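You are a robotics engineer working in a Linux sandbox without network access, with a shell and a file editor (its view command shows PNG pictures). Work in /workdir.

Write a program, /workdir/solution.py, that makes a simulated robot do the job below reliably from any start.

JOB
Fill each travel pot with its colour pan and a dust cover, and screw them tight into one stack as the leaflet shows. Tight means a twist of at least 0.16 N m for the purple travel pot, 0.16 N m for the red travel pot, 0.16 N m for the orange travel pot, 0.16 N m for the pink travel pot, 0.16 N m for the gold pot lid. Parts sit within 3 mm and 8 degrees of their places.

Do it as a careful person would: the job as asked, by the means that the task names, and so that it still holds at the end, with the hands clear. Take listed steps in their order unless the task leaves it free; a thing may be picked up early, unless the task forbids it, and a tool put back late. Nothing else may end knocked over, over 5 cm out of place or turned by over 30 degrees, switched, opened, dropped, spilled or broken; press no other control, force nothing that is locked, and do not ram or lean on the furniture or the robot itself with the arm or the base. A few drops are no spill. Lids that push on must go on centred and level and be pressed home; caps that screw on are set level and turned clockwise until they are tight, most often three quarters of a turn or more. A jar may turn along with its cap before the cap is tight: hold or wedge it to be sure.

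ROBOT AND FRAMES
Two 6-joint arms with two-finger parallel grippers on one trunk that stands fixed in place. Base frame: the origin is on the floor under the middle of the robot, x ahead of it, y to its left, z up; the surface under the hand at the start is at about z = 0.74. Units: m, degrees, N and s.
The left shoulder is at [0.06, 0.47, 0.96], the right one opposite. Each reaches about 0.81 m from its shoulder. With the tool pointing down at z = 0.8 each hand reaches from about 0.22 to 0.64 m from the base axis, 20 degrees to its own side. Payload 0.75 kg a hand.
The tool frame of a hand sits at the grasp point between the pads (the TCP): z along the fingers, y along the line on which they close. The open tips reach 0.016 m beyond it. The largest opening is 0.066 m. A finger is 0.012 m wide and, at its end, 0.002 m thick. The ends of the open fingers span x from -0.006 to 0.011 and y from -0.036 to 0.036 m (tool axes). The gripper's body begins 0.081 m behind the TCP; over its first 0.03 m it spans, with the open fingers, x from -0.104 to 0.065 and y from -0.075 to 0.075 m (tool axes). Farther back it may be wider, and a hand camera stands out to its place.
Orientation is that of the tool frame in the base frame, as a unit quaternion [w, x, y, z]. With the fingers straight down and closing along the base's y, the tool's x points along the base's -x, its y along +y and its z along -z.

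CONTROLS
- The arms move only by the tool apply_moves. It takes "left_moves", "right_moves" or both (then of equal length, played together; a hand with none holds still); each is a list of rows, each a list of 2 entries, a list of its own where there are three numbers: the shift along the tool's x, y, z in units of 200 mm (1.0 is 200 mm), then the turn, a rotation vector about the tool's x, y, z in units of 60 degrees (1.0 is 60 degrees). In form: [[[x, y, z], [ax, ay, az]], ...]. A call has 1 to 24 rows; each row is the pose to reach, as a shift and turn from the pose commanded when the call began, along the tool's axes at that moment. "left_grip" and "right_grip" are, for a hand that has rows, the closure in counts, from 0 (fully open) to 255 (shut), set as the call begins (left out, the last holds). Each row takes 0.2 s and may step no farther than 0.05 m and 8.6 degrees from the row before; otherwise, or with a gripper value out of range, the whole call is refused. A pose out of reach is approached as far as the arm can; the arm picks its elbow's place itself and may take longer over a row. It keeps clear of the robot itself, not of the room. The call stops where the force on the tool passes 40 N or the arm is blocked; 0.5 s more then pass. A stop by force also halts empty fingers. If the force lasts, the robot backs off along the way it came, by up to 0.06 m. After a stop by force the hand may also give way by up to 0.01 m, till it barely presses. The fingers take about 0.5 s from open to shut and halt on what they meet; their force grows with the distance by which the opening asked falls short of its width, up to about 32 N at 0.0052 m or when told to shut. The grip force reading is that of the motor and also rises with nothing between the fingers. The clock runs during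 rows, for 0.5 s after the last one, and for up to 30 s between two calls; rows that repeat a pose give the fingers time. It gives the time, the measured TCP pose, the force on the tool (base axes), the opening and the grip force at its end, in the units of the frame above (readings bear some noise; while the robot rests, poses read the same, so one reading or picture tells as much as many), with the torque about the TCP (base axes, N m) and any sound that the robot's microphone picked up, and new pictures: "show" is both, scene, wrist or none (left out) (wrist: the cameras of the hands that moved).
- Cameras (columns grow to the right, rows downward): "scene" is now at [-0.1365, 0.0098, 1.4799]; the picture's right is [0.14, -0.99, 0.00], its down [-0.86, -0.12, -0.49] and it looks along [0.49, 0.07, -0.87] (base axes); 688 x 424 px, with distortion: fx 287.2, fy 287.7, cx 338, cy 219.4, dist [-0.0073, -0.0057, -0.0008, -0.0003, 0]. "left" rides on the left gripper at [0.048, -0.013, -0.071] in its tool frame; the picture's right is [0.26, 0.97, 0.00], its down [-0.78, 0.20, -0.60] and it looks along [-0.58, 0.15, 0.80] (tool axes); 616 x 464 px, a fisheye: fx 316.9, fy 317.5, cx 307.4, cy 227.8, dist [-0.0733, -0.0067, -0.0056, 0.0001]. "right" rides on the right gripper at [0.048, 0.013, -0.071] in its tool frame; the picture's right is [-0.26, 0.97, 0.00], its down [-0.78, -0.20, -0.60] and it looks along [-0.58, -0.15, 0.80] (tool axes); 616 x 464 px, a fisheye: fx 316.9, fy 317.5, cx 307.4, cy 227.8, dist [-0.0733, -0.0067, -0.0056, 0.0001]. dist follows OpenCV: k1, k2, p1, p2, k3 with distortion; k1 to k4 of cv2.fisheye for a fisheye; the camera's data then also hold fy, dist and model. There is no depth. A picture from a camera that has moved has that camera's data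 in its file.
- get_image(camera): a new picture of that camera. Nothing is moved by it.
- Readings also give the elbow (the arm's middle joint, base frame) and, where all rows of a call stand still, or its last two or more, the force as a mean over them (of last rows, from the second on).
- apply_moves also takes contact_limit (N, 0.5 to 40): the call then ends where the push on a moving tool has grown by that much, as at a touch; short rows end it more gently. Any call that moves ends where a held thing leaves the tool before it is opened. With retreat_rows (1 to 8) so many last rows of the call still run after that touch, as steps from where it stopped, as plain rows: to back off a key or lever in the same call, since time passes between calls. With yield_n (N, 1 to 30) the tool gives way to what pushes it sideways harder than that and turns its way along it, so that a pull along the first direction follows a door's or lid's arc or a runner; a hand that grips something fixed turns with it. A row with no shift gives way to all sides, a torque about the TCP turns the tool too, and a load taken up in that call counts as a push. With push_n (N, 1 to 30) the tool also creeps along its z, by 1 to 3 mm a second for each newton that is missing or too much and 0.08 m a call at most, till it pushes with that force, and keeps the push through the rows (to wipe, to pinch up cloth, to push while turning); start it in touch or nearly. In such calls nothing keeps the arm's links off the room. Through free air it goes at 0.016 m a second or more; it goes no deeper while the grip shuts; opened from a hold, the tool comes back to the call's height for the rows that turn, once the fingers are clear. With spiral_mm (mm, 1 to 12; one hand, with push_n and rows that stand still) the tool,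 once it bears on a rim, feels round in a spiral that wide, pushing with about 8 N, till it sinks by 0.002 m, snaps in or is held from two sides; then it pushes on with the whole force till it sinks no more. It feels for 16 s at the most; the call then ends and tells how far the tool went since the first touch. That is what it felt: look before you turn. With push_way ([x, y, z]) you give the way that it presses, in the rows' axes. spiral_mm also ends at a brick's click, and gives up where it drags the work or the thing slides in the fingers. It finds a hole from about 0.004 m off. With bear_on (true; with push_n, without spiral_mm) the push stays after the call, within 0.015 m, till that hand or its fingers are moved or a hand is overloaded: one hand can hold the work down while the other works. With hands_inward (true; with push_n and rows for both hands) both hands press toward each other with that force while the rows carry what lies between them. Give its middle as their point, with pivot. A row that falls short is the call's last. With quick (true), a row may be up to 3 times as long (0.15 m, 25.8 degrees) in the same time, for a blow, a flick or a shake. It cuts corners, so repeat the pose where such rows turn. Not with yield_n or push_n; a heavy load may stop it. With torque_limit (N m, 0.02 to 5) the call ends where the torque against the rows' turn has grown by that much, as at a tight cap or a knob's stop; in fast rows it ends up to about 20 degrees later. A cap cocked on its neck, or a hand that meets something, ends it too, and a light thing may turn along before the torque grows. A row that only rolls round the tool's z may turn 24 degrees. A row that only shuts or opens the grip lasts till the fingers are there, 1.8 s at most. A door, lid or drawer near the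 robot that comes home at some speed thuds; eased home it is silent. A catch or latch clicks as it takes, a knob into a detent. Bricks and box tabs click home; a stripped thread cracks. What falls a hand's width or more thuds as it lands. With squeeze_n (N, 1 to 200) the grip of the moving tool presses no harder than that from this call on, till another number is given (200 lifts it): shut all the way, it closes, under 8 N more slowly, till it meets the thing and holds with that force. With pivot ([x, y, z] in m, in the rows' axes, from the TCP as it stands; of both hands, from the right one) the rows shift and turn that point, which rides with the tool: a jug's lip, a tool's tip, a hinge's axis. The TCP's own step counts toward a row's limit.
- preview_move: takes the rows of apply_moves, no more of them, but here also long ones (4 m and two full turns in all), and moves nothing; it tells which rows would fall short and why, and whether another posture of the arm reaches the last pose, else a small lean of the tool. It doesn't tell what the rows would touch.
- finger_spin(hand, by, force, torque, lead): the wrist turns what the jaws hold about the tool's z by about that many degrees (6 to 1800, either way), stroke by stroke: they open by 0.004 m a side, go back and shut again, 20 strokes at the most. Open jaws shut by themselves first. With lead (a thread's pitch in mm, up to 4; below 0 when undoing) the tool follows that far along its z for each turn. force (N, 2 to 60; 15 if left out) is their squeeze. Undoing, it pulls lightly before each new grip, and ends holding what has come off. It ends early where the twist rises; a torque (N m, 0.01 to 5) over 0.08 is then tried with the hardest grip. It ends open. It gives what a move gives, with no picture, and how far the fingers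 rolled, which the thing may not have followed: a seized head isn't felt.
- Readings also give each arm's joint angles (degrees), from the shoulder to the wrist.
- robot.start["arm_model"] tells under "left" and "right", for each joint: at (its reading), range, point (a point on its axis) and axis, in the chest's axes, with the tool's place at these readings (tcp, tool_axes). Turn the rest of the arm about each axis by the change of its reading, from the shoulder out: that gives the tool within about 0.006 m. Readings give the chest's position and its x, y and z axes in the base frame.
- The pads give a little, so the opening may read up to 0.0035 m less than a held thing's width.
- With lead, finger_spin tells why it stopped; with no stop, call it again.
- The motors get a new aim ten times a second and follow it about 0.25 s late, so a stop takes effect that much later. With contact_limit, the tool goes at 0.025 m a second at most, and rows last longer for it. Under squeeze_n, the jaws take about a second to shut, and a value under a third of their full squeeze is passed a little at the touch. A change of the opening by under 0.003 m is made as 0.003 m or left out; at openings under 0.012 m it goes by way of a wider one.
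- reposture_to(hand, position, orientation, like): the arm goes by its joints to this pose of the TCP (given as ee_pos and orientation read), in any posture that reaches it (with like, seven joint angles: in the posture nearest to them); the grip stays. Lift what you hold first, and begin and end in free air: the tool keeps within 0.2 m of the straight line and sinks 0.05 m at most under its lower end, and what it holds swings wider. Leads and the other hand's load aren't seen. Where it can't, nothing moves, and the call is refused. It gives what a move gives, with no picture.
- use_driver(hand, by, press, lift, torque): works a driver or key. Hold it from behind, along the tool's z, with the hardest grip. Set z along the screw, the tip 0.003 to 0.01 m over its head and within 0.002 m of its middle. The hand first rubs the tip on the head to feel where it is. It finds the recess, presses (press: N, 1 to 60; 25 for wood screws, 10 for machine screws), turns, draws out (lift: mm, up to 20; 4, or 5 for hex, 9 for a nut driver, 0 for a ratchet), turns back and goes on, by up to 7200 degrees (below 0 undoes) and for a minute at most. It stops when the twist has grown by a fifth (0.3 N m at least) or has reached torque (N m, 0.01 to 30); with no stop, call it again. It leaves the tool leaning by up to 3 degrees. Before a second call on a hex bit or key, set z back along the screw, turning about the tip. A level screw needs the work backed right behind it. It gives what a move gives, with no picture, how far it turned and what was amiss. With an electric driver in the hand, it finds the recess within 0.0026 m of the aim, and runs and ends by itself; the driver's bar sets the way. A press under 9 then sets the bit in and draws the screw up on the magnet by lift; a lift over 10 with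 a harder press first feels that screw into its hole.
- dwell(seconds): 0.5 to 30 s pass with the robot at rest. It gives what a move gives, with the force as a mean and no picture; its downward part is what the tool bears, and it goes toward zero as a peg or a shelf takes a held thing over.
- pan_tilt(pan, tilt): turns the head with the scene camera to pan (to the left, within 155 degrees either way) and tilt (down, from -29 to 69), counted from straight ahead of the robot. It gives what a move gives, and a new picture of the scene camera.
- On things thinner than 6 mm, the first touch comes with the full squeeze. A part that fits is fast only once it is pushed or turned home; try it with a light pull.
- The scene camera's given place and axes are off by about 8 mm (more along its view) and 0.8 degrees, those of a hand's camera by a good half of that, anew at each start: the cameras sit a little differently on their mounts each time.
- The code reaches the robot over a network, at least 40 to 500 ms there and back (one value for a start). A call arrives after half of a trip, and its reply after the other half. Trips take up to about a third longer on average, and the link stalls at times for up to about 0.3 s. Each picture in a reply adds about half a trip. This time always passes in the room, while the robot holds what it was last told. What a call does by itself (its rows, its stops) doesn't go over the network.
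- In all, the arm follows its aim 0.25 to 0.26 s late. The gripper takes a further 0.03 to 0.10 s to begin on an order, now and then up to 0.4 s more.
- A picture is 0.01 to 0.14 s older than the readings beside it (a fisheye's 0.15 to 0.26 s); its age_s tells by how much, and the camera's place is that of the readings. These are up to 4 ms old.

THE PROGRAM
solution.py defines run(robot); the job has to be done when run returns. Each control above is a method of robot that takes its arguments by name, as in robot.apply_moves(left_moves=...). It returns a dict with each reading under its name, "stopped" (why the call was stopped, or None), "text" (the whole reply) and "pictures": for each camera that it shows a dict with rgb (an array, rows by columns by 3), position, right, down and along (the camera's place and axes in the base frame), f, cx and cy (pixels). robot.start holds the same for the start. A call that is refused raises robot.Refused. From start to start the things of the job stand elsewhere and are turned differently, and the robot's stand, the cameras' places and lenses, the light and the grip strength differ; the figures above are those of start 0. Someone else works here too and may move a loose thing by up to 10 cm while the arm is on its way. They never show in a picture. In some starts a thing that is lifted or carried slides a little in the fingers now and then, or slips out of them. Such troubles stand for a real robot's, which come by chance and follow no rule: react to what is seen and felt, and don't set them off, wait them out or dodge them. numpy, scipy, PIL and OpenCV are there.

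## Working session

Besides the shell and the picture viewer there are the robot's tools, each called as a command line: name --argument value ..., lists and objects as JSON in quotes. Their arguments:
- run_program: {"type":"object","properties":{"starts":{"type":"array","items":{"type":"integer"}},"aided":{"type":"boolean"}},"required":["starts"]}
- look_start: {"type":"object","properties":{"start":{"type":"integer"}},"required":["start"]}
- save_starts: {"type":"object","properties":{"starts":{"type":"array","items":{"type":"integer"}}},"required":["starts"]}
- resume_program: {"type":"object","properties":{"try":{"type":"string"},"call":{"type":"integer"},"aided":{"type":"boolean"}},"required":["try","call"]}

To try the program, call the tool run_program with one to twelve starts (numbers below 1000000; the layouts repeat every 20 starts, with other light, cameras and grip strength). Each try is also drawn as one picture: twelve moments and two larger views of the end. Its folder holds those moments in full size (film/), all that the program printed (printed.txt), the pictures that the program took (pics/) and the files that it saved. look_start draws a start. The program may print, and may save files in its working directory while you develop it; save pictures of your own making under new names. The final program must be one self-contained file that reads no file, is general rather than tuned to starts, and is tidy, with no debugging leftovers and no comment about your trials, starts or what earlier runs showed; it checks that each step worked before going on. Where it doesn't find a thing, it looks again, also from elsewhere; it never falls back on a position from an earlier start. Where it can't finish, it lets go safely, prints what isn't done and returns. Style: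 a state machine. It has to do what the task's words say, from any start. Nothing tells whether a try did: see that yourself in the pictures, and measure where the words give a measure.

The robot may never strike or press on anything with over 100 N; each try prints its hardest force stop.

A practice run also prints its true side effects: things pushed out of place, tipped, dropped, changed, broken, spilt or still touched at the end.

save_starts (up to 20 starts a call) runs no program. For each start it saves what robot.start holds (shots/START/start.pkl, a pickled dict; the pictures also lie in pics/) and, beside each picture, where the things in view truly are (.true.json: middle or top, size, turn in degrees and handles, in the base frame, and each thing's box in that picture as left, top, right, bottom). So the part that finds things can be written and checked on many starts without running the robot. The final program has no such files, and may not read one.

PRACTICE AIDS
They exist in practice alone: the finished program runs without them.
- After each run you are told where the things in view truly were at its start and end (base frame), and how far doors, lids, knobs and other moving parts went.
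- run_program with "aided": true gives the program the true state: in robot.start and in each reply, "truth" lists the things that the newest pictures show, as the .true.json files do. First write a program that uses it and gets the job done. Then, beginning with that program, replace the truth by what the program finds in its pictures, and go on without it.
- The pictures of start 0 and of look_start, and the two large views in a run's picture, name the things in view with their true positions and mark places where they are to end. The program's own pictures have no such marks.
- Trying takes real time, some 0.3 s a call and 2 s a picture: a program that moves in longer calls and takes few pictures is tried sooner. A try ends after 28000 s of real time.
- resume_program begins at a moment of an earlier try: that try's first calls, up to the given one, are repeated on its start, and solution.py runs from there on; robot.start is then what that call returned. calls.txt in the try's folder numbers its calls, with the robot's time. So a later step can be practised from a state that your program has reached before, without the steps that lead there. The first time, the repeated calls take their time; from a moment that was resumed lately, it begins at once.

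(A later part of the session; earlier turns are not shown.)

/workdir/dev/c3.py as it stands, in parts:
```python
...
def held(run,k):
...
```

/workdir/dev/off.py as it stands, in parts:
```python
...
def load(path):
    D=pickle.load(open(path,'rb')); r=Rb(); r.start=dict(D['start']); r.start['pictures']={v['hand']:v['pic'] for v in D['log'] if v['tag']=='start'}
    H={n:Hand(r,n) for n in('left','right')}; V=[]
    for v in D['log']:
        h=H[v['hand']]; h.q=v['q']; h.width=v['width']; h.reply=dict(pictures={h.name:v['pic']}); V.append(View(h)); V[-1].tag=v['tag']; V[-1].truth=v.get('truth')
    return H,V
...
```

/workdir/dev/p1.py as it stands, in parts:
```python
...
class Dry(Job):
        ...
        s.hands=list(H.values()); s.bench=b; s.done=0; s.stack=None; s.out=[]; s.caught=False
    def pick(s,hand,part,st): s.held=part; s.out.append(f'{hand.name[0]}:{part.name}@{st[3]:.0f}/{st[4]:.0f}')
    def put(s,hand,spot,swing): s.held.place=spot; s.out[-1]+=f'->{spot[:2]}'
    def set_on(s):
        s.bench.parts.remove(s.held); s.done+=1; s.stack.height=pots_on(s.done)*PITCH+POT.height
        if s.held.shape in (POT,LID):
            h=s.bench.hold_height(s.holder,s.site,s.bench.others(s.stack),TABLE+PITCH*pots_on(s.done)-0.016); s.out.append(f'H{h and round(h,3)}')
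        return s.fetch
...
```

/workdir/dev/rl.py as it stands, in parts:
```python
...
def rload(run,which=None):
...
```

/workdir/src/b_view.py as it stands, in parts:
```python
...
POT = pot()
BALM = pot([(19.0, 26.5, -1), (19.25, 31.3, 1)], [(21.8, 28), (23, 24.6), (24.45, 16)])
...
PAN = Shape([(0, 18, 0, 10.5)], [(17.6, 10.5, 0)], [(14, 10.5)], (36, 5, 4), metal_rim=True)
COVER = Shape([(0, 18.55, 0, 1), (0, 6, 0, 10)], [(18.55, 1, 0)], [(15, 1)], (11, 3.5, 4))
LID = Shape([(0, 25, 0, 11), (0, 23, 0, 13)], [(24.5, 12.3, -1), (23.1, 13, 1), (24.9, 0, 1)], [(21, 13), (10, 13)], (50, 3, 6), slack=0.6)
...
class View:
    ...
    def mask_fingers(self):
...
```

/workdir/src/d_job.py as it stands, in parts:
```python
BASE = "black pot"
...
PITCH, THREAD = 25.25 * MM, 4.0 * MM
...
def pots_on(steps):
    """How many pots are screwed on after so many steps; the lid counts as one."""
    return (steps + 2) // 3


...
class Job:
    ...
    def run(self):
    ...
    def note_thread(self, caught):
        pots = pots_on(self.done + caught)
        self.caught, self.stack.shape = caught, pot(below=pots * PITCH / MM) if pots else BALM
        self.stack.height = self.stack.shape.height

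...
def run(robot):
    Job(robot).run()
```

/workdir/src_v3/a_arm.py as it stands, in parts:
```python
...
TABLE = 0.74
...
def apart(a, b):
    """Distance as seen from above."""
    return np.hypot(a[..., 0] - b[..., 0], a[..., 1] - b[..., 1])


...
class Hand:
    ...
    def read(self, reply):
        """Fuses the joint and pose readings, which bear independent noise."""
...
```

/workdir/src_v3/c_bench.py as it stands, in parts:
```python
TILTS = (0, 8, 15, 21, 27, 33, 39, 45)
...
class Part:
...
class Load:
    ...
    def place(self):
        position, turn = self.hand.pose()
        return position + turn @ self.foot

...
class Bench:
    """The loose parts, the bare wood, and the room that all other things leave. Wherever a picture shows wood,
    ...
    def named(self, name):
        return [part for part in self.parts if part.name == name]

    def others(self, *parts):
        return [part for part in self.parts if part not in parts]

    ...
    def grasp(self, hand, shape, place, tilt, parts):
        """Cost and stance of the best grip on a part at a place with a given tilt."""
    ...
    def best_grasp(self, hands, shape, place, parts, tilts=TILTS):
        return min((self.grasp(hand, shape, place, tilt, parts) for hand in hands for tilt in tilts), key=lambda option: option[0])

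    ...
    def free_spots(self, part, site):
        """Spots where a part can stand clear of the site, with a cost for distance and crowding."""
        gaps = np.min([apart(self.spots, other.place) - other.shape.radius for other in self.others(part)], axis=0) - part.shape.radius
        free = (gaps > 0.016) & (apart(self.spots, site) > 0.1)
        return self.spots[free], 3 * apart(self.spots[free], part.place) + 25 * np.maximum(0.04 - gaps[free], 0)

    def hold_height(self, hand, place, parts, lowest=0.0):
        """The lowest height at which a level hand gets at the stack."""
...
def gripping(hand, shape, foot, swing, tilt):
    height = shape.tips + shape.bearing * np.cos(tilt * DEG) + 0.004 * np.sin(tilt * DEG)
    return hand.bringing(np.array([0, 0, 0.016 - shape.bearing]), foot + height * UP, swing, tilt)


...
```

```bash
cd /workdir && cp -r src src_v4 && python3 dev/sum.py 025_start3 | cut -c1-260 | head -120
```

```text
== runs/025_start3/trace.txt
SURVEY0
CHOOSE_SITE0 site [ 0.45 -0.09  0.74] right
CLEAR_SITE0
PICK0 right black pot part0.91(0.9,0.2,2.2)
PUT0 right held0.90 d(0.4,1.0) a(0.5,0.2)
CLEAR_SITE0
PICK0 right purple pot part0.92(-0.2,0.7,0.4)
SET_ON0 held0.96 d(-0.9,0.1) a(0.5,0.1) top1.00(-0.6,-0.5,0.3) held0.98 d(-0.0,-0.0) a(0.2,-0.0) top0.98(-0.2,-0.7,0.1)
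RUN_DOWN0 R0.5
TRY_THREAD0 NOTE find_top failed
HOLD0
TIGHTEN0 | 0.6 0.6 0.5 0.6 0.7 0.4 0.5 0.5 0.5 0.8 0.5 0.7 0.4 0.3 0.4 0.5 | 1.6 2.1 2.5 5.6
SET_DOWN0
INSPECT0 top0.85(-0.3,-0.3,-0.1)
PICK1 right purple pan part1.00(1.4,-0.2,-0.5)
FILL1 held1.00 d(-0.7,-0.2) a(-0.4,0.2) top0.90(-0.1,-0.0,1.2)
INSPECT1 top0.90(0.0,-0.3,-0.1) fill1.00(0.4,1.0,10.6)
PICK2 right cover part1.00(-0.0,-0.7,0.0)
FILL2 held0.83 d(-1.3,-0.4) a(0.2,-0.1) top0.96(0.1,-0.3,0.1)
INSPECT2 top0.95(-0.8,-0.8,0.1) fill0.96(-0.5,-0.8,20.7)
STAGE3 red pot TROUBLE no way to move the red pot
RECOVER3
FREE3 right
REVIEW3 NOTE find_top failed top0.92(0.5,0.6,-0.3)
SEARCH3 NOTE [('cover', [406, 16]), ('pink pot', [338, -22]), ('lid', [555, 55]), ('orange pot', [378, 86]), ('red pot', [590, -27]), ('cover', [390, -399]), ('pink pan', [318, -167]), ('red pan', [504, -358]), ('orange pan', [504, -209]), ('cover', [579, -342
STAGE3 red pot TROUBLE no way to move the red pot
RECOVER3
FREE3 right
REVIEW3 NOTE find_top failed top0.88(0.1,-0.0,-0.3)
SEARCH3 NOTE [('cover', [406, 16]), ('pink pot', [338, -22]), ('lid', [555, 55]), ('orange pot', [378, 86]), ('red pot', [589, -27]), ('cover', [390, -400]), ('pink pan', [317, -168]), ('red pan', [504, -358]), ('orange pan', [503, -210]), ('cover', [578, -342
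STAGE3 red pot TROUBLE no way to move the red pot
RECOVER3
FREE3 right
REVIEW3 NOTE find_top failed top0.86(0.4,0.2,-0.8)
SEARCH3 NOTE [('cover', [406, 15]), ('orange pot', [378, 85]), ('red pot', [589, -27]), ('pink pot', [338, -23]), ('lid', [555, 56]), ('cover', [579, -341]), ('red pan', [504, -358]), ('pink pan', [317, -168]), ('cover', [390, -399]), ('orange pan', [503, -209
STAGE3 red pot TROUBLE no way to move the red pot
RECOVER3
FREE3 right
REVIEW3 NOTE find_top failed top0.98(-0.5,-0.3,-0.0)
SEARCH3 NOTE [('cover', [406, 16]), ('lid', [555, 55]), ('pink pot', [338, -23]), ('orange pot', [378, 85]), ('red pot', [589, -27]), ('cover', [390, -399]), ('pink pan', [317, -168]), ('cover', [579, -341]), ('red pan', [504, -358]), ('orange pan', [504, -209
STAGE3 red pot TROUBLE no way to move the red pot
RECOVER3
FREE3 right
REVIEW3 NOTE find_top failed top0.90(1.6,-0.2,-0.1)
SEARCH3 NOTE [('cover', [406, 15]), ('lid', [555, 55]), ('pink pot', [338, -22]), ('orange pot', [378, 85]), ('red pot', [589, -27]), ('cover', [390, -399]), ('pink pan', [316, -168]), ('cover', [579, -341]), ('red pan', [504, -358]), ('orange pan', [504, -209
STAGE3 red pot TROUBLE no way to move the red pot
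RECOVER3
FREE3 right
REVIEW3 NOTE find_top failed top0.94(-0.9,0.9,-1.9)
SEARCH3 NOTE [('cover', [406, 15]), ('orange pot', [378, 85]), ('lid', [555, 55]), ('pink pot', [338, -22]), ('red pot', [589, -28]), ('cover', [578, -341]), ('pink pan', [317, -167]), ('cover', [390, -399]), ('red pan', [504, -359]), ('orange pan', [504, -209
STAGE3 red pot TROUBLE no way to move the red pot
RECOVER3
FREE3 right
REVIEW3 NOTE find_top failed top0.94(-0.7,-1.0,0.1)
SEARCH3 NOTE [('cover', [406, 15]), ('lid', [555, 55]), ('orange pot', [378, 86]), ('pink pot', [338, -22]), ('red pot', [589, -27]), ('pink pan', [317, -167]), ('cover', [389, -400]), ('cover', [579, -342]), ('orange pan', [503, -208]), ('red pan', [502, -358
STAGE3 red pot
PICK3 right red pot part0.99(-0.2,1.8,0.7)
PUT3 right held0.90 d(0.2,-0.5) a(-0.1,-0.0)
PICK3 right red pot part0.95(-2.1,-0.6,0.1)
SET_ON3 held0.98 d(1.0,-0.1) a(0.2,0.1) top0.91(-0.5,0.6,-0.4) held0.99 d(-0.1,-0.0) a(0.5,0.1) top0.86(0.6,0.4,-0.1) held0.98 d(-0.0,0.0) a(0.0,-0.0) top0.91(1.4,1.8,-0.5)
RUN_DOWN3 R0.7
HOLD3
TIGHTEN3 | 0.6 0.5 0.5 0.5 0.2 0.4 0.4 0.5 0.4 0.6 0.5 0.4 1.3 1.7 2.0 2.4 2.5 5.3
SET_DOWN3
INSPECT3 top0.98(-0.6,-2.6,-0.1)
PICK4 right red pan part1.00(2.1,-0.5,0.5)
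FILL4 held0.93 d(-0.5,-0.2) a(-0.4,0.1) top0.94(1.2,0.6,-0.1)
INSPECT4 top0.93(-0.3,0.2,-0.1) fill1.00(-1.3,-0.1,10.8)
PICK5 right cover part1.00(0.3,0.7,1.0)
FILL5 held0.94 d(-0.2,-0.3) a(1.6,0.9) top0.96(0.0,0.2,-0.3)
INSPECT5 top1.00(0.1,0.1,-0.1) fill0.92(0.8,-0.2,20.8)
STAGE6 orange pot
PICK6 left orange pot part0.93(-0.2,-0.9,0.3)
PUT6 left held0.97 d(-0.5,-0.2) a(0.3,0.3)
PICK6 right orange pot part0.99(2.2,1.3,0.4)
SET_ON6 held0.98 d(-0.4,-0.5) a(0.6,0.2) top0.79(0.2,0.3,0.0)
RUN_DOWN6 R0.4
TRY_THREAD6 NOTE find_top failed
HOLD6
TIGHTEN6 | 0.6 0.6 0.5 0.5 0.4 0.7 0.4 0.4 0.7 0.5 0.5 0.4 0.3 0.4 1.9 2.2 | 3.2 5.4
SET_DOWN6
INSPECT6 top0.95(0.3,0.9,-0.2)
PICK7 right orange pan part1.00(1.3,-1.5,1.6)
FILL7 held0.94 d(-0.1,-0.3) a(-0.6,0.0) top0.83(0.0,-0.3,-1.0)
INSPECT7 top0.87(0.3,-0.0,0.4) fill1.00(-0.2,-0.5,11.2)
PICK8 right cover part1.00(0.2,0.2,1.0)
FILL8 held0.88 d(0.4,0.1) a(0.1,0.5) top0.81(0.3,0.4,-1.3)
INSPECT8 top0.90(-0.6,-0.6,0.2) fill0.90(0.5,0.3,21.6)
PICK9 right pink pot part0.90(-0.5,0.5,1.0)
SET_ON9 held0.97 d(-0.8,-0.1) a(0.6,0.1) top0.86(-0.3,0.9,-0.4) TROUBLE test: let go
RECOVER9
FREE9 right
REVIEW9 top0.92(-3.2,0.6,-0.9)
RETAKE9
TRY_THREAD9 NOTE find_top failed
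HOLD9
TIGHTEN9 0.3 0.4 0.5 0.7 0.5 0.5 0.6 0.6 0.8 0.6 0.4 0.7 0.3 0.6 0.5 0.5 | 0.7 0.5 0.6 0.4 0.4 0.6 0.4 0.7 0.7 1.0 2.4 3.5
SET_DOWN9
INSPECT9 top0.84(0.5,1.6,-1.5)
PICK10 right pink pan part1.00(-0.1,0.5,-0.1)
FILL10 held0.90 d(-0.3,-0.1) a(0.7,-1.5) top0.87(-1.0,-0.8,-1.5)
INSPECT10 top0.88(0.3,0.2,-0.9) fill0.85(0.8,-0.7,12.6)
PICK11 right cover part1.00(1.1,-0.5,0.0)
FILL11 held0.88 d(0.1,0.8) a(1.7,0.3) top0.85(-0.9,-0.7,-0.4)
INSPECT11 top0.90(-0.2,-0.1,-0.8) fill0.93(-0.8,-0.2,21.4)
STAGE12 lid
PICK12 left lid part0.89(1.0,-0.7,-0.5)
PUT12 left held0.94 d(-0.1,-0.0) a(0.1,0.8)
PICK12 right lid part0.71(0.6,2.6,-0.8)
SET_ON12 held1.00 d(-0.1,-0.1) a(0.6,-0.2) top0.98(-0.1,0.5,-0.4)
RUN_DOWN12 R0.4
TRY_THREAD12 NOTE find_top failed
HOLD12
TIGHTEN12 | 0.6 0.6 0.7 0.5 0.3 0.3 0.5 0.5 0.4 0.3 0.7 0.6 0.5 0.6 0.6 0.6 | 1.5 1.6 2.3 2.0 3.0 2.5 2.9 3.4
SET_DOWN12
INSPECT12 top0.92(1.4,-4.3,-0.8)
FINISH13
```

```bash
cd /workdir && python3 dev/sum.py 025_start0 | cut -c1-260 | tail -30; grep -n "SET_ON 12" runs/025_start0/trace.txt
```

```text
SET_ON9 held0.97 d(-0.6,-0.1) a(0.1,0.1) top0.81(-1.1,-0.5,-0.5) TROUBLE test: let go
RECOVER9
FREE9 right
REVIEW9 top0.92(1.3,0.9,3.1)
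RETAKE9
TRY_THREAD9 NOTE find_top failed
HOLD9
TIGHTEN9 0.7 0.4 0.6 0.4 0.1 0.8 0.4 0.4 0.6 0.5 0.4 0.5 0.5 0.5 0.7 0.7 | 0.5 0.4 0.3 0.3 0.6 0.7 0.4 0.3 0.2 1.2 2.4 3.8
SET_DOWN9
INSPECT9 top0.79(0.9,0.7,-1.5)
PICK10 right pink pan part1.00(-1.1,-1.0,0.1)
FILL10 held0.98 d(-1.2,0.4) a(-0.2,-0.2) top0.96(-0.1,-0.5,-0.6)
INSPECT10 top0.93(-0.5,0.1,-0.5) fill1.00(0.7,0.1,12.4)
STAGE11 cover
PICK11 left cover part1.00(-0.7,0.4,0.4)
PUT11 left held0.91 d(-0.2,1.9) a(0.9,0.0)
PICK11 right cover part1.00(0.1,-2.0,-0.5)
FILL11 held0.81 d(-0.8,1.6) a(-0.0,0.4) top0.96(1.4,1.0,-0.6)
INSPECT11 top0.95(-1.1,-0.8,-1.9) fill1.00(0.3,0.2,21.4)
PICK12 right lid part0.91(-0.6,-3.0,-0.4)
SET_ON12 held0.99 d(-1.8,1.0) a(-0.6,-1.3) top0.96(-0.1,0.1,-1.1)
RUN_DOWN12 R0.7
TRY_THREAD12 top0.93(8.4,0.3,-2.1)
SET_ON12 held0.82 d(0.1,0.6) a(-0.5,-0.7) top0.87(0.2,-0.3,-1.3)
RUN_DOWN12 R0.5
HOLD12
TIGHTEN12 | 0.6 0.3 0.6 0.2 0.5 0.6 0.6 0.3 0.6 0.5 0.6 1.5 1.7 1.9 2.0 3.1 1.8 3.7
SET_DOWN12
INSPECT12 top0.97(2.8,0.6,-3.4)
FINISH13
1131:SET_ON 12  real 1481
1163:SET_ON 12  real 1534
```

```bash
cd /workdir && sed -n 1125,1260p runs/025_start0/trace.txt | cut -c1-220
```

```text
     miss [-0.23  1.43  0.86  0.14  0.24] lag [-0.13  0.06  0.07  0.04  0.09  0.07]
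  #485 1022.6 r st [335.62 -49.84 759.36  -0.22   0.18] w 66.0 F [0.0, 0.3, -1.2] M [0.11, -0.06, 0.01]  
     miss [ 0.52  0.6   0.58 -0.22  0.18] lag [ 0.02  0.04  0.05 -0.03  0.09 -0.2 ]
  #486 1024.3 r st [335.32 -50.29 759.54  -0.22   0.02] w 48.3 F [-2.5, -3.0, -1.4] M [0.22, -0.07, -0.02]  
  #487 1026.3 r st [334.98 -50.4  785.4   -0.32   0.02] w 48.3 F [-1.0, -2.1, -1.2] M [0.19, -0.04, -0.06]  
     miss [-0.33 -0.12  0.86 -0.1   0.01] lag [-0.02  0.12 -0.09 -0.   -0.04 -0.1 ]
SET_ON 12  real 1481
  #488 1030.5 r st [ 389.15 -101.64  891.21   89.74   -0.31] w 48.3 F [-1.1, 0.2, -4.7] M [0.2, -0.07, -0.04]  
  #489 1034.4 r st [ 425.2  -136.01  913.94  150.16   -0.08] w 48.3 F [-2.5, -2.4, -1.2] M [-0.02, -0.12, 0.02]  
     miss [ 0.36 -0.81 -0.12  0.16 -0.08] lag [ 0.01  0.02 -0.05  0.23 -0.01  0.  ]
   view 70 right pink pan [ 455 -127  856] t0 y-21 | pink pot [ 455 -127  857] t0 y-160 | cover [ 455 -127  867] t0 y100
   held: support 0.99 foot [-1.54  0.48 20.78] d [-1.8   0.48  1.02] axis [-0.59 -1.26] was [-0.02  0.02]
   find_top: support 0.96 [ 454.05 -128.58  839.95] moved [-0.07  0.05 -1.05]
  #490 1036.8 r st [ 453.7  -124.49  894.52  149.92    0.08] w 48.3 F [3.6, 2.5, -0.5] M [-0.05, 0.17, -0.03]  
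     miss [-0.56  0.39 -1.04 -0.08  0.08] lag [-0.07 -0.09 -0.02  0.02  0.01 -0.1 ]
  #491 1038.6 r st [ 454.48 -123.93  891.96  150.02   -0.18] w 48.3 F [6.3, 5.4, 3.6] M [-0.18, 0.22, 0.0]  
     miss [ 0.22  0.96  1.45  0.02 -0.18] lag [-0.07  0.04  0.21  0.05 -0.06  0.  ]
  #492 1039.8 r st [ 454.39 -124.03  891.78  150.02   -0.14] w 48.3 F [-0.7, -1.6, 5.7] M [-0.1, 0.09, -0.06]  
  #493 1041.0 r st [ 454.69 -123.8   891.86  150.02   -0.24] w 48.3 F [2.7, 2.1, 0.9] M [-0.05, 0.06, 0.01]  
  #494 1042.2 r st [ 454.74 -123.75  891.95  150.02   -0.26] w 66.0 F [5.7, 5.1, 0.0] M [-0.16, 0.14, -0.03]  
  #495 1044.0 r st [ 455.36 -127.61  889.38  149.96   -0.33] w 66.0 F [5.8, 6.2, 0.4] M [-0.09, 0.21, -0.01]  
     miss [ 1.31  0.97  0.66 -0.04 -0.33] lag [ 0.04  0.    0.12 -0.07  0.26  0.  ]
  #496 1045.5 r st [ 454.02 -128.61  888.63  150.08   -0.01] w 66.0 F [2.3, 2.4, 0.0] M [-0.13, 0.12, 0.05]  
     miss [-0.03 -0.02 -0.09  0.08 -0.01] lag [ 0.02  0.04 -0.09 -0.06  0.1   0.11]
  #497 1047.2 r st [ 454.8  -128.98  890.18  150.17   -0.33] w 48.9 F [2.1, 1.2, -0.3] M [-0.03, 0.13, -0.02]  
RUN_DOWN 12  real 1513
  #498 1048.4 r st [ 454.36 -128.7   889.85  150.11   -0.23] w 48.9 F [-2.7, -1.5, 8.2] M [-0.11, 0.21, 0.01]  
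  #499 1052.1 r st [ 454.65 -127.96  887.43 -149.17    0.  ] w 48.9 F [-3.7, -2.8, 4.4] M [0.13, -0.26, 0.08]  
     roll 300 lag 0.65
  #500 1053.2 r st [ 455.04 -127.75  887.78 -149.27   -0.07] w 48.9 F [1.7, 1.3, -0.2] M [-0.07, 0.04, 0.04]  
TRY_THREAD 12  real 1526
  #501 1055.0 r st [ 455.27 -128.    899.42 -149.26   -0.11] w 48.9 F [1.6, 1.7, -1.2] M [-0.02, 0.05, 0.01]  
     miss [ 0.23 -0.25 -0.36  0.01 -0.04] lag [ 0.06 -0.01 -0.05 -0.06  0.07  0.05]
  #502 1056.1 r st [ 455.35 -127.93  899.53 -149.25   -0.1 ] w 48.9 F [-3.3, -3.3, -0.8] M [0.03, -0.04, 0.01]  
  #503 1058.9 r st [ 445.   -157.49  939.56 -149.19    0.05] w 48.9 F [3.2, 3.9, 1.1] M [-0.1, 0.07, 0.01]  
     miss [ 1.26 -0.73 -0.44  0.07  0.05] lag [ 0.07 -0.08  0.06  0.19  0.07 -0.05]
   view 71 right pink pot [ 463 -127  857] t0 y-68 | cover [ 463 -126  867] t0 y-169 | lid [ 446 -156  929] t10 y116
   find_top: support 0.93 [ 462.47 -128.33  838.92] moved [ 8.42  0.26 -2.08]
SET_ON 12  real 1534
  #504 1064.0 r st [ 440.22 -151.24  930.05  -62.69   -0.24] w 48.9 F [-3.2, -3.9, 1.7] M [-0.12, 0.13, 0.04]  
  #505 1069.0 r st [ 436.11 -140.13  919.34   89.74   -0.21] w 48.9 F [-1.0, -0.1, 2.8] M [-0.16, 0.08, 0.02]  
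  #506 1073.7 r st [ 433.33 -136.34  912.39  150.05    0.21] w 48.9 F [-0.7, -0.9, -2.3] M [0.05, 0.0, 0.01]  
     miss [ 0.19 -1.75 -2.36  0.05  0.21] lag [ 0.06 -0.16 -0.17  0.22 -0.   -0.08]
   view 72 right pink pan [ 464 -126  856] t0 y70 | pink pot [ 463 -127  857] t0 y-68 | cover [ 463 -126  867] t0 y-169
   held: support 0.82 foot [-0.72  0.22 21.06] d [0.06 0.22 0.61] axis [-0.14 -0.61] was [0.33 0.1 ]
   find_top: support 0.87 [ 462.68 -128.64  839.74] moved [ 0.21 -0.31 -1.26]
  #507 1076.1 r st [ 462.99 -130.61  895.89  150.09    0.09] w 48.9 F [-7.0, -6.1, -2.9] M [0.1, -0.13, -0.02]  
     miss [ 0.09 -1.93  0.16  0.09  0.09] lag [ 0.1   0.11 -0.18  0.14 -0.1   0.01]
  #508 1077.7 r st [ 463.64 -128.14  896.25  150.13   -0.35] w 48.9 F [5.2, 4.8, 0.4] M [-0.03, 0.06, 0.02]  
     miss [ 0.74  0.55  0.52  0.13 -0.35] lag [-0.01  0.12 -0.12  0.04  0.38  0.1 ]
  #509 1079.2 r st [ 463.59 -128.19  897.28  150.13   -0.28] w 48.9 F [4.8, 5.3, -0.2] M [-0.12, 0.13, -0.01]  
     miss [ 0.69  0.49  1.55  0.13 -0.28] lag [-0.    0.12  0.09  0.04  0.09  0.11]
  #510 1080.8 r st [ 462.87 -128.8   895.15  150.13    0.1 ] w 48.9 F [-5.0, -3.0, -3.0] M [0.13, -0.14, 0.03]  
     miss [-0.03 -0.12 -0.59  0.13  0.1 ] lag [ 0.   -0.11  0.08  0.03 -0.1   0.11]
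  #511 1082.6 r st [ 463.92 -127.78  893.02  150.08   -0.26] w 48.9 F [0.8, 0.1, 0.9] M [0.21, -0.06, -0.04]  
     miss [ 1.02  0.91  2.34  0.08 -0.26] lag [ 0.02  0.07  0.34 -0.03 -0.08  0.11]
  #512 1083.8 r st [ 463.41 -126.8   890.13  150.07   -0.14] w 48.9 F [-3.6, -2.1, 5.1] M [0.1, -0.06, -0.03]  
  #513 1084.9 r st [ 463.58 -126.5   890.19  150.07   -0.23] w 48.9 F [0.1, 0.6, -0.1] M [-0.02, 0.04, -0.03]  
  #514 1086.1 r st [ 463.87 -126.29  890.25  150.07   -0.32] w 66.0 F [4.1, 4.3, -0.3] M [-0.12, 0.09, -0.02]  
  #515 1087.7 r st [ 463.46 -128.03  889.62  150.04   -0.39] w 66.0 F [5.4, 4.6, 0.7] M [-0.15, 0.13, -0.02]  
     miss [ 0.78  0.61  1.    0.04 -0.39] lag [-0.02  0.16 -0.09  0.06  0.36  0.01]
  #516 1089.2 r st [ 463.4  -128.17  888.38  150.04   -0.23] w 66.0 F [2.1, 1.5, -0.3] M [-0.08, 0.1, -0.02]  
     miss [ 0.72  0.47 -0.24  0.04 -0.23] lag [ 0.01 -0.02 -0.    0.06  0.26  0.  ]
  #517 1090.8 r st [ 463.41 -128.09  888.53  150.04   -0.25] w 66.0 F [2.4, 2.1, -0.7] M [-0.08, 0.08, 0.02]  
     miss [ 0.72  0.54 -0.09  0.04 -0.25] lag [-0.01  0.01  0.01  0.06  0.26 -0.  ]
  #518 1092.3 r st [ 463.37 -128.13  888.83  150.04   -0.27] w 66.0 F [4.1, 4.2, -0.7] M [-0.07, 0.11, -0.01]  
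     miss [ 0.69  0.51  0.21  0.04 -0.27] lag [-0.    0.05 -0.02  0.06  0.26 -0.  ]
  #519 1094.0 r st [ 463.59 -127.98  888.79  150.04   -0.34] w 48.3 F [4.7, 4.9, 1.0] M [-0.17, 0.2, 0.01]  
RUN_DOWN 12  real 1578
  #520 1095.2 r st [ 463.48 -128.08  888.42  150.04   -0.25] w 48.3 F [-7.0, -5.4, 6.9] M [0.03, 0.02, -0.01]  
  #521 1099.0 r st [ 463.78 -127.85  886.32 -149.43   -0.  ] w 48.3 F [0.3, 0.4, 7.5] M [-0.27, 0.31, 0.12]  
     roll 300 lag 0.45
  #522 1100.1 r st [ 463.72 -127.87  886.57 -149.54    0.04] w 48.3 F [-5.8, -5.2, -0.5] M [-0.05, 0.02, -0.01]  
HOLD 12  real 1593
  #523 1103.6 l st [570.54 100.54 964.31   0.01  89.86] w 26.4 F [-6.3, 4.1, 2.5] M [0.09, 0.23, 0.03]  
  #524 1108.2 l st [ 459.23 -125.6   847.89    0.03   89.59] w 66.0 F [0.9, -1.7, -1.7] M [0.08, 0.03, -0.03]  
     miss [-1.41 -0.77 -1.52  0.03 -0.41] lag [-0.12  0.01 -0.04 -0.06 -0.33  0.02]
  #525 1109.7 l st [ 463.13 -123.13  850.5     0.03   90.24] w 66.0 F [2.0, -0.8, -1.0] M [0.24, 0.1, -0.01]  
     miss [2.48 1.7  1.09 0.03 0.24] lag [ 0.23  0.03 -0.03 -0.06  0.2   0.13]
  #526 1111.2 l st [ 461.52 -124.27  847.37   -0.21   89.68] w 66.0 F [3.1, -4.2, -2.5] M [0.1, 0.1, 0.04]  
     miss [ 0.87  0.56 -2.04 -0.21 -0.32] lag [ 0.16 -0.14  0.09  0.44 -0.26 -0.47]
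  #527 1112.9 l st [ 461.67 -124.13  848.24   -0.16   89.87] w 48.3 F [-1.5, 1.2, 0.1] M [-0.03, -0.05, 0.02]  
TIGHTEN 12  real 1621
  #528 1114.1 r st [ 465.27 -126.72  887.54 -149.54   -0.33] w 66.0 F [1.8, 1.1, 0.1] M [-0.08, 0.05, -0.03]  
  #529 1117.8 r st [ 465.89 -127.22  887.06  149.76   -0.77] w 66.0 F [8.1, 6.4, 2.2] M [-0.12, 0.12, -0.01]  
     roll -300 lag -0.41
  #530 1119.5 r st [ 465.76 -127.73  887.03  150.11   -0.62] w 48.3 F [-1.1, -1.3, 0.9] M [0.0, -0.24, 0.04]  
  #531 1120.7 r st [ 465.87 -127.84  887.09  130.72   -0.6 ] w 48.3 F [-0.1, -1.4, -1.0] M [0.08, -0.22, 0.03]  
     roll 20 lag 0.60
  #532 1121.8 r st [ 466.1  -128.11  887.08  110.48   -0.58] w 48.3 F [1.2, -0.3, 0.0] M [0.14, -0.1, 0.05]  
     roll 20 lag 0.30
  #533 1123.0 r st [ 466.18 -128.23  887.06   90.82   -0.5 ] w 48.3 F [0.7, 0.6, 0.1] M [0.04, -0.31, 0.05]  
     roll 20 lag 0.60
  #534 1124.1 r st [ 465.84 -128.79  887.02   70.44   -0.36] w 48.3 F [-3.5, -4.2, -0.3] M [0.16, -0.28, 0.02]  
     roll 20 lag 0.20
  #535 1125.3 r st [ 466.08 -128.56  886.99   50.74   -0.11] w 48.3 F [6.7, 4.6, -0.4] M [-0.09, 0.09, 0.02]  
     roll 20 lag 0.50
  #536 1126.5 r st [ 466.09 -128.19  886.88   30.78    0.24] w 48.3 F [1.4, 1.3, -0.1] M [0.02, -0.3, 0.08]  
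     roll 20 lag 0.60
  #537 1127.7 r st [ 464.79 -128.26  886.89   10.78    0.16] w 48.3 F [-1.5, -1.1, -0.5] M [-0.16, -0.13, 0.08]  
     roll 20 lag 0.59
  #538 1128.9 r st [ 464.54 -128.01  886.88   -9.52    0.31] w 48.3 F [3.5, 2.5, -0.4] M [-0.08, 0.16, 0.03]  
     roll 20 lag 0.30
  #539 1130.0 r st [ 464.34 -127.33  886.8   -29.26    0.47] w 48.3 F [4.5, 3.1, -0.2] M [-0.25, 0.07, 0.1]  
     roll 20 lag 0.59
  #540 1131.2 r st [ 463.96 -127.19  886.67  -49.37    0.49] w 48.3 F [1.4, 1.1, 0.1] M [-0.08, 0.14, 0.08]  
     roll 20 lag 0.49
  #541 1132.4 r st [ 463.83 -127.06  886.61  -69.27    0.46] w 48.3 F [0.8, 2.0, 1.4] M [-0.05, 0.17, 0.02]  
     roll 20 lag 0.60
  #542 1133.5 r st [ 463.87 -126.77  886.51  -88.43    0.3 ] w 48.3 F [2.8, 2.6, 1.1] M [-0.17, 0.13, 0.19]  
     roll 20 lag 1.49
  #543 1134.7 r st [ 463.8  -126.75  886.5   -93.23    0.27] w 48.3 F [2.6, 2.5, 0.1] M [-0.07, 0.25, 0.27]  
     roll 5 lag 1.70
  #544 1135.8 r st [ 463.41 -126.73  886.53  -98.01    0.28] w 48.3 F [2.3, 1.9, 0.0] M [-0.06, 0.27, 0.27]  
     roll 5 lag 1.90
  #545 1137.0 r st [ 463.39 -126.75  886.52 -102.87    0.34] w 48.3 F [2.6, 1.6, -0.4] M [-0.04, 0.24, 0.31]  
     roll 5 lag 1.99
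  #546 1138.1 r st [ 463.21 -126.95  886.57 -106.71    0.42] w 48.3 F [1.6, 0.3, -0.5] M [-0.08, 0.29, 0.49]  
     roll 5 lag 3.09
  #547 1139.3 r st [ 461.82 -124.49  886.57 -113.23   -0.03] w 48.3 F [-3.7, -2.3, 0.3] M [0.1, -0.19, 0.3]  
     roll 5 lag 1.80
  #548 1140.5 r st [ 461.22 -123.74  886.43 -116.35   -0.05] w 48.3 F [2.9, 2.4, -0.7] M [-0.03, 0.29, 0.6]  
     roll 5 lag 3.69
  #549 1141.6 r st [ 461.16 -123.72  886.66 -116.35   -0.06] w 48.3 F [2.9, 4.3, 0.3] M [-0.15, 0.17, 0.0]  
     roll -4 lag -0.00
SET_DOWN 12  real 1700
  #550 1142.8 l st [ 461.38 -124.36  849.57   -0.12   89.86] w 66.0 F [1.7, -4.1, -2.3] M [0.04, 0.13, 0.03]  
  #551 1147.5 l st [572.36  99.92 959.89  -0.13  89.98] w 66.0 F [1.5, -1.0, -0.9] M [0.1, 0.05, -0.01]  
     miss [ 1.19  1.88  0.47 -0.13 -0.02] lag [ 0.23  0.08 -0.03  0.24 -0.07  0.04]
  #552 1148.7 r st [ 463.95 -128.07  886.64 -116.17    0.25] w 64.5 F [-2.3, -2.1, -1.2] M [-0.11, 0.03, 0.04]  
  #553 1150.7 r st [ 463.88 -127.81  921.2  -116.26    0.35] w 64.5 F [-2.2, -1.5, -1.4] M [0.09, -0.14, -0.05]  
     miss [-0.07  0.26 -0.44 -0.08  0.1 ] lag [-0.05 -0.1   0.1   0.07 -0.08 -0.1 ]
INSPECT 12  real 1718
  #554 1154.1 l st [ 253.05  398.46 1020.98    0.01    0.22] w 66.0 F [5.4, -1.9, 1.5] M [-0.12, -0.26, -0.01]  
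  #555 1156.1 r st [ 467.54 -158.85  923.42 -119.86    0.06] w 64.5 F [-0.6, -1.4, -1.6] M [0.21, -0.1, -0.02]  
     miss [ 0.99 -0.46  0.17  0.14  0.06] lag [ 0.07 -0.08  0.17  0.09 -0.06  0.08]
```

```bash
cd /workdir && cat dev/off.py; cat dev/rl.py
```

```text
import pickle,sys,time,glob
sys.path.insert(0,'dev')
for f in sorted(glob.glob('src/[a-c]_*.py')): exec(compile(open(f).read(),f,'exec'))
from sheet import sheet
np.set_printoptions(precision=2,suppress=True,linewidth=200)
LAY=pickle.load(open('dev/layouts.pkl','rb'))
def short(n):
    if 'dust' in n: return 'cover'
    if 'gold' in n: return 'lid'
    if 'travel' in n or 'balm' in n or 'colour pan' in n: return n.split()[0]+' '+n.split()[-1]
class Rb: pass
def load(path):
    D=pickle.load(open(path,'rb')); r=Rb(); r.start=dict(D['start']); r.start['pictures']={v['hand']:v['pic'] for v in D['log'] if v['tag']=='start'}
    H={n:Hand(r,n) for n in('left','right')}; V=[]
    for v in D['log']:
        h=H[v['hand']]; h.q=v['q']; h.width=v['width']; h.reply=dict(pictures={h.name:v['pic']}); V.append(View(h)); V[-1].tag=v['tag']; V[-1].truth=v.get('truth')
    return H,V
def overlay(v,fits,sc=1,extra=None):
    im=cv2.cvtColor(np.uint8(np.clip(v.image,0,255)),cv2.COLOR_RGB2BGR); 
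    im[v.mask<0.5]=im[v.mask<0.5]*0.8+[40,0,0]
    im=cv2.resize(im,None,fx=sc,fy=sc,interpolation=cv2.INTER_CUBIC)
    for f in fits:
        side=unit(cross(f.axis,np.array([1.,0,0]))); T=np.array([cross(side,f.axis),side,f.axis]).T
        P=f.shape.outline(T.T@(v.camera()[0]-f.place),int(30*sc))@T.T+f.place
        uv=(v.pixels(P)+0.5)*sc-0.5
        for u in uv: cv2.circle(im,tuple(np.round(u*16).astype(int).tolist()),8,(0,255,0),-1,cv2.LINE_AA,4)
        cv2.putText(im,'%s %.2f'%(f.name,f.support),tuple((uv.min(0)-[0,4]).astype(int).tolist()),0,0.45,(255,0,0),1,cv2.LINE_AA)
    return im
exec(open('dev/off.py').read()); exec(open('src/d_job.py').read())
def rload(run,which=None):
    path=glob.glob(f'runs/{run}log.pkl' if run.endswith('/') else f'runs/{run}*/log.pkl')[0]
    D=pickle.load(open(path,'rb')); r=Rb(); r.start=dict(D['start']); r.start['pictures']={v['hand']:v['pic'] for v in D['log'] if v['tag']=='start'}
    H={n:Hand(r,n) for n in('left','right')}; V={}
    last={v['hand']:v['error'] for v in D['log']}
    for n,h in H.items(): h.error=last[n].copy()
    for k,v in enumerate(D['log']):
        if which is not None and not (k in which if not callable(which) else which(k,v)): continue
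        h=H[v['hand']]; h.q=v['q']; h.width=v['width']; pic=dict(v['pic']); pic['rgb']=cv2.imdecode(pic['rgb'],1); h.reply=dict(pictures={h.name:pic}); V[k]=View(h); V[k].log=v; V[k].tag=v['tag']; V[k].rgb=pic['rgb']
    return H,V
def overlay(v,fits,sc=1):
    im=cv2.cvtColor(v.rgb,cv2.COLOR_RGB2BGR)
    im=cv2.resize(im,None,fx=sc,fy=sc,interpolation=cv2.INTER_CUBIC)
    for f in fits:
        if f is None: continue
        T=upright(f.axis)
        P=f.shape.outline(T.T@(v.camera()[0]-f.place),int(30*sc))@T.T+f.place
        px=v.pixels(P); uv=(px+0.5)*sc-0.5
        for u,sh in zip(uv,v.shows(px)): cv2.circle(im,tuple(np.round(u*16).astype(int).tolist()),12,(0,255,0) if sh else (255,100,0),-1,cv2.LINE_AA,4)
        cv2.putText(im,'%s %.2f'%(f.name or '',f.support),tuple((uv.min(0)-[0,4]).astype(int).tolist()),0,0.45,(255,0,0),1,cv2.LINE_AA)
    return im
if __name__=='__main__' and len(sys.argv)>3 and sys.argv[1]=='show':
    ks=list(map(int,sys.argv[3:])); H,V=rload(sys.argv[2],ks)
    sheet([overlay(V[k],V[k].detect()) for k in ks],min(3,len(ks)),'view/a.png',1,[f'{k} {V[k].tag}' for k in ks])
```

```bash
cd /workdir && cat > dev/p2.py <<'EOF'
# planner dry run from a logged try: python3 dev/p2.py 025_start3/ [noise draws]
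sys_argv=__import__('sys').argv
exec(open('dev/rl.py').read().split("if __name__")[0])
import os,copy
SH={'pot':POT,'pan':PAN,'cover':COVER,'lid':LID}
def mk(n,p): return Part(n,BALM if 'black' in n else SH[n.split()[-1]],p.copy())
def bench_from(run):
    c='dev/cache_'+run.strip('/')+'.pkl'
    H,V=rload(run,lambda k,v:v['tag'] in('start','survey') and not os.path.exists(c))
    D=pickle.load(open(glob.glob(f'runs/{run}log.pkl')[0],'rb'))['log']
    first=next(v for v in D if v['parts'])
    parts=[mk(n,p) for n,p in first['parts']]
    if os.path.exists(c):
        b=Bench.__new__(Bench); b.__dict__.update(pickle.load(open(c,'rb'))); b.parts=parts
    else:
        for v in V.values(): v.mask_fingers()
        b=Bench(list(V.values()),parts); b.field=np.float32(b.field); pickle.dump({k:v for k,v in b.__dict__.items() if k!='parts'},open(c,'wb'))
    return H,b,D
class Dry(Job):
    def __init__(s,H,b,noise=0,seed=0):
        s.hands=list(H.values()); s.bench=b; s.done=0; s.stack=None; s.out=[]; s.caught=False; s.noise=noise; s.rng=np.random.default_rng(seed); s.troubles=0
    def pick(s,hand,part,st): s.held=part; s.out.append(f'{hand.name[0]}:{part.name}@{st[3]:.0f}/{st[4]:.0f}')
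    def put(s,hand,spot,swing): s.held.place=spot.copy(); s.out[-1]+=f'->{(1000*spot[:2]).astype(int)}'
    def set_on(s):
        s.bench.parts.remove(s.held)
        if s.held.shape in (POT,LID):
            s.note_thread(True)
            s.stack.place=s.stack.place+np.r_[s.rng.normal(0,s.noise,2),0]
            h=s.bench.hold_height(s.holder,s.stack.place,s.bench.others(s.stack),TABLE+PITCH*pots_on(s.done+1)-0.016); s.out.append(f'H{h and round(h,3)}')
        s.done+=1; s.caught=False
        return s.fetch
    fill=set_on
    def finish(s): pass
def dry(H,b,noise=0,seed=0):
    b=copy.copy(b); rng=np.random.default_rng(seed); b.parts=[mk(p.name,p.place+np.r_[rng.normal(0,noise/2,2),0]) for p in b.parts]
    j=Dry(H,b,noise,seed); st=j.choose_site; t=time.time(); err=''
    try:
        while st and len(j.out)<60: st=st()
    except Trouble as e: err='TROUBLE %s at %d'%(e,j.done)
    return j,f"{err} {j.builder and j.builder.name} {j.site is not None and (1000*j.site[:2]).astype(int)} moves {sum('->' in o for o in j.out)} {time.time()-t:.0f}s "+' '.join(o for o in j.out if '->' in o or o[0]=='H')
if __name__=='__main__' and len(sys.argv)>1:
    H,b,D=bench_from(sys.argv[1])
    for seed in range(int(sys.argv[2]) if len(sys.argv)>2 else 1): print(dry(H,b,0.002*(seed>0),seed)[1])
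EOF
python3 dev/p2.py 025_start3/ 3; ls runs | grep -E "^02[345]" | tr '\n' ' '
```

```text
TROUBLE no way to move the red pot at 3 right [450 -89] moves 1 1s r:black pot@0/0->[450 -89] H0.84
TROUBLE no way to move the red pot at 3 right [450 -89] moves 1 1s r:black pot@0/0->[450 -89] H0.84
TROUBLE no way to move the red pot at 3 right [459 -99] moves 1 1s r:black pot@0/0->[459 -99] H0.84
023_start10 023_start11 023_start12 023_start13 023_start14 023_start15 023_start6 023_start8 024_start0 024_start1 024_start16 024_start17 024_start18 024_start19 024_start2 024_start3 024_start4 024_start5 024_start7 024_start9 025_start0 025_start16 025_start18 025_start3 
```

```bash
cd /workdir && cat > dev/q1.py <<'EOF'
exec(open('dev/p2.py').read().split("if __name__=='__main__' and len(sys.argv)>1")[0])
H,b,D=bench_from('025_start3/')
j,s=dry(H,b); print(s)
b=j.bench; part=b.named('red pot')[0]
for stackh in (None,):
  for hand in j.hands:
    for tilt in TILTS:
        others=b.others(part)
        print(hand.name,tilt,'now',b.grasp(hand,POT,part.place,tilt,others),'| nostack',b.grasp(hand,POT,part.place,tilt,b.others(part,j.stack))[0],'| later',b.grasp(hand,POT,part.place,tilt,b.others(part,j.stack)+[Part(BASE,POT,j.site,POT.height+PITCH)])[0])
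print(j.stack.height,[(p.name,(1000*p.place[:2]).astype(int).tolist()) for p in b.parts])
EOF
python3 dev/q1.py
```

```text
TROUBLE no way to move the red pot at 3 right [450 -89] moves 1 1s r:black pot@0/0->[450 -89] H0.84
left 0 now (inf, None) | nostack inf | later inf
left 8 now (inf, None) | nostack inf | later inf
left 15 now (inf, None) | nostack inf | later inf
left 21 now (inf, None) | nostack inf | later inf
left 27 now (inf, None) | nostack inf | later inf
left 33 now (inf, None) | nostack inf | later inf
left 39 now (inf, None) | nostack inf | later inf
left 45 now (inf, None) | nostack inf | later inf
right 0 now (inf, None) | nostack inf | later inf
right 8 now (inf, None) | nostack inf | later inf
right 15 now (inf, None) | nostack inf | later inf
right 21 now (inf, None) | nostack inf | later inf
right 27 now (inf, None) | nostack inf | later inf
right 33 now (np.float64(5.177151765637304), array([ 0.59, -0.03,  0.76,  0.  , 33.  ])) | nostack 5.177151765637304 | later 5.177151765637304
right 39 now (np.float64(1.9874335030934218), array([ 0.59, -0.03,  0.76,  0.  , 39.  ])) | nostack 1.9874335030934218 | later 1.9874335030934218
right 45 now (np.float64(1.825), array([ 0.59, -0.03,  0.76, 10.  , 45.  ])) | nostack 1.825 | later 1.825
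0.056549999999999996 [('cover', [406, 15]), ('orange pot', [378, 85]), ('pink pan', [317, -168]), ('pink pot', [338, -22]), ('red pot', [589, -27]), ('cover', [578, -341]), ('red pan', [503, -358]), ('black pot', [450, -89]), ('lid', [554, 55]), ('cover', [390, -399]), ('orange pan', [503, -209])]
```

```bash
cd /workdir && cat >> dev/q1.py <<'EOF'
builder=j.builder; others=b.others(part)
spots,costs=b.free_spots(part,j.site)
strain = builder.strain(gripping(builder, part.shape, spots, 0, 0))
costs += np.minimum(strain, 3 + 10 * apart(spots, builder.shoulder)) + 100 * (apart(spots, part.place) < 0.02)
print(len(spots))
for tilt in (39,45):
    least=costs+builder.strain(gripping(builder,POT,spots,0,tilt))
    for k in np.argsort(least)[:120:5]:
        print(tilt,(1000*spots[k][:2]).astype(int),round(least[k],2),b.grasp(builder,POT,spots[k],tilt,others)[0],b.best_grasp([builder],POT,spots[k],others,(0,))[0])
EOF
python3 dev/q1.py | tail -50
```

```text
0.056549999999999996 [('cover', [406, 15]), ('orange pot', [378, 85]), ('pink pan', [317, -168]), ('pink pot', [338, -22]), ('red pot', [589, -27]), ('cover', [578, -341]), ('red pan', [503, -358]), ('black pot', [450, -89]), ('lid', [554, 55]), ('cover', [390, -399]), ('orange pan', [503, -209])]
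850
39 [ 420 -189] 0.7 inf 0.0
39 [ 410 -199] 0.75 inf 0.0
39 [ 420 -219] 0.77 inf 0.0
39 [ 400 -219] 0.81 inf 0.0
39 [ 390 -219] 0.83 inf 0.0
39 [ 459 -279] 0.85 inf 0.0
39 [ 410 -249] 0.86 inf 0.0
39 [ 380 -229] 0.87 inf 0.0
39 [ 440 -279] 0.88 inf 0.0
39 [ 450 -289] 0.89 inf 0.0
39 [ 400 -259] 0.9 inf 0.0
39 [ 370 -239] 0.92 inf 0.0
39 [ 430 -199] 0.92 inf 0.0
39 [ 420 -289] 0.94 inf 0.0
39 [ 370 -229] 0.95 inf 0.0
39 [ 390 -189] 0.95 inf 0.0
39 [ 430 -209] 0.96 inf 0.0
39 [ 560 -269] 0.97 1.635 0.0
39 [ 350 -249] 0.98 inf 0.0
39 [ 390 -289] 0.99 inf 0.0
39 [ 430 -319] 1.0 inf 0.0
39 [ 410 -309] 1.0 inf 0.0
39 [ 420 -319] 1.01 inf 0.0
39 [ 459 -269] 1.03 inf 0.0
45 [ 420 -189] 0.7 inf 0.0
45 [ 410 -199] 0.75 inf 0.0
45 [ 420 -219] 0.77 inf 0.0
45 [ 400 -219] 0.81 inf 0.0
45 [ 390 -219] 0.83 inf 0.0
45 [ 459 -279] 0.85 inf 0.0
45 [ 410 -249] 0.86 inf 0.0
45 [ 380 -229] 0.87 inf 0.0
45 [ 440 -279] 0.88 inf 0.0
45 [ 450 -289] 0.89 inf 0.0
45 [ 400 -259] 0.9 inf 0.0
45 [ 370 -239] 0.92 inf 0.0
45 [ 430 -199] 0.92 inf 0.0
45 [ 420 -289] 0.94 inf 0.0
45 [ 370 -229] 0.95 inf 0.0
45 [ 390 -189] 0.95 inf 0.0
45 [ 430 -209] 0.96 inf 0.0
45 [ 560 -269] 0.97 1.9000000000000001 0.0
45 [ 350 -249] 0.98 inf 0.0
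45 [ 390 -289] 0.99 inf 0.0
45 [ 430 -319] 1.0 inf 0.0
45 [ 410 -309] 1.0 inf 0.0
45 [ 420 -319] 1.01 inf 0.0
45 [ 459 -269] 1.03 inf 0.0
```

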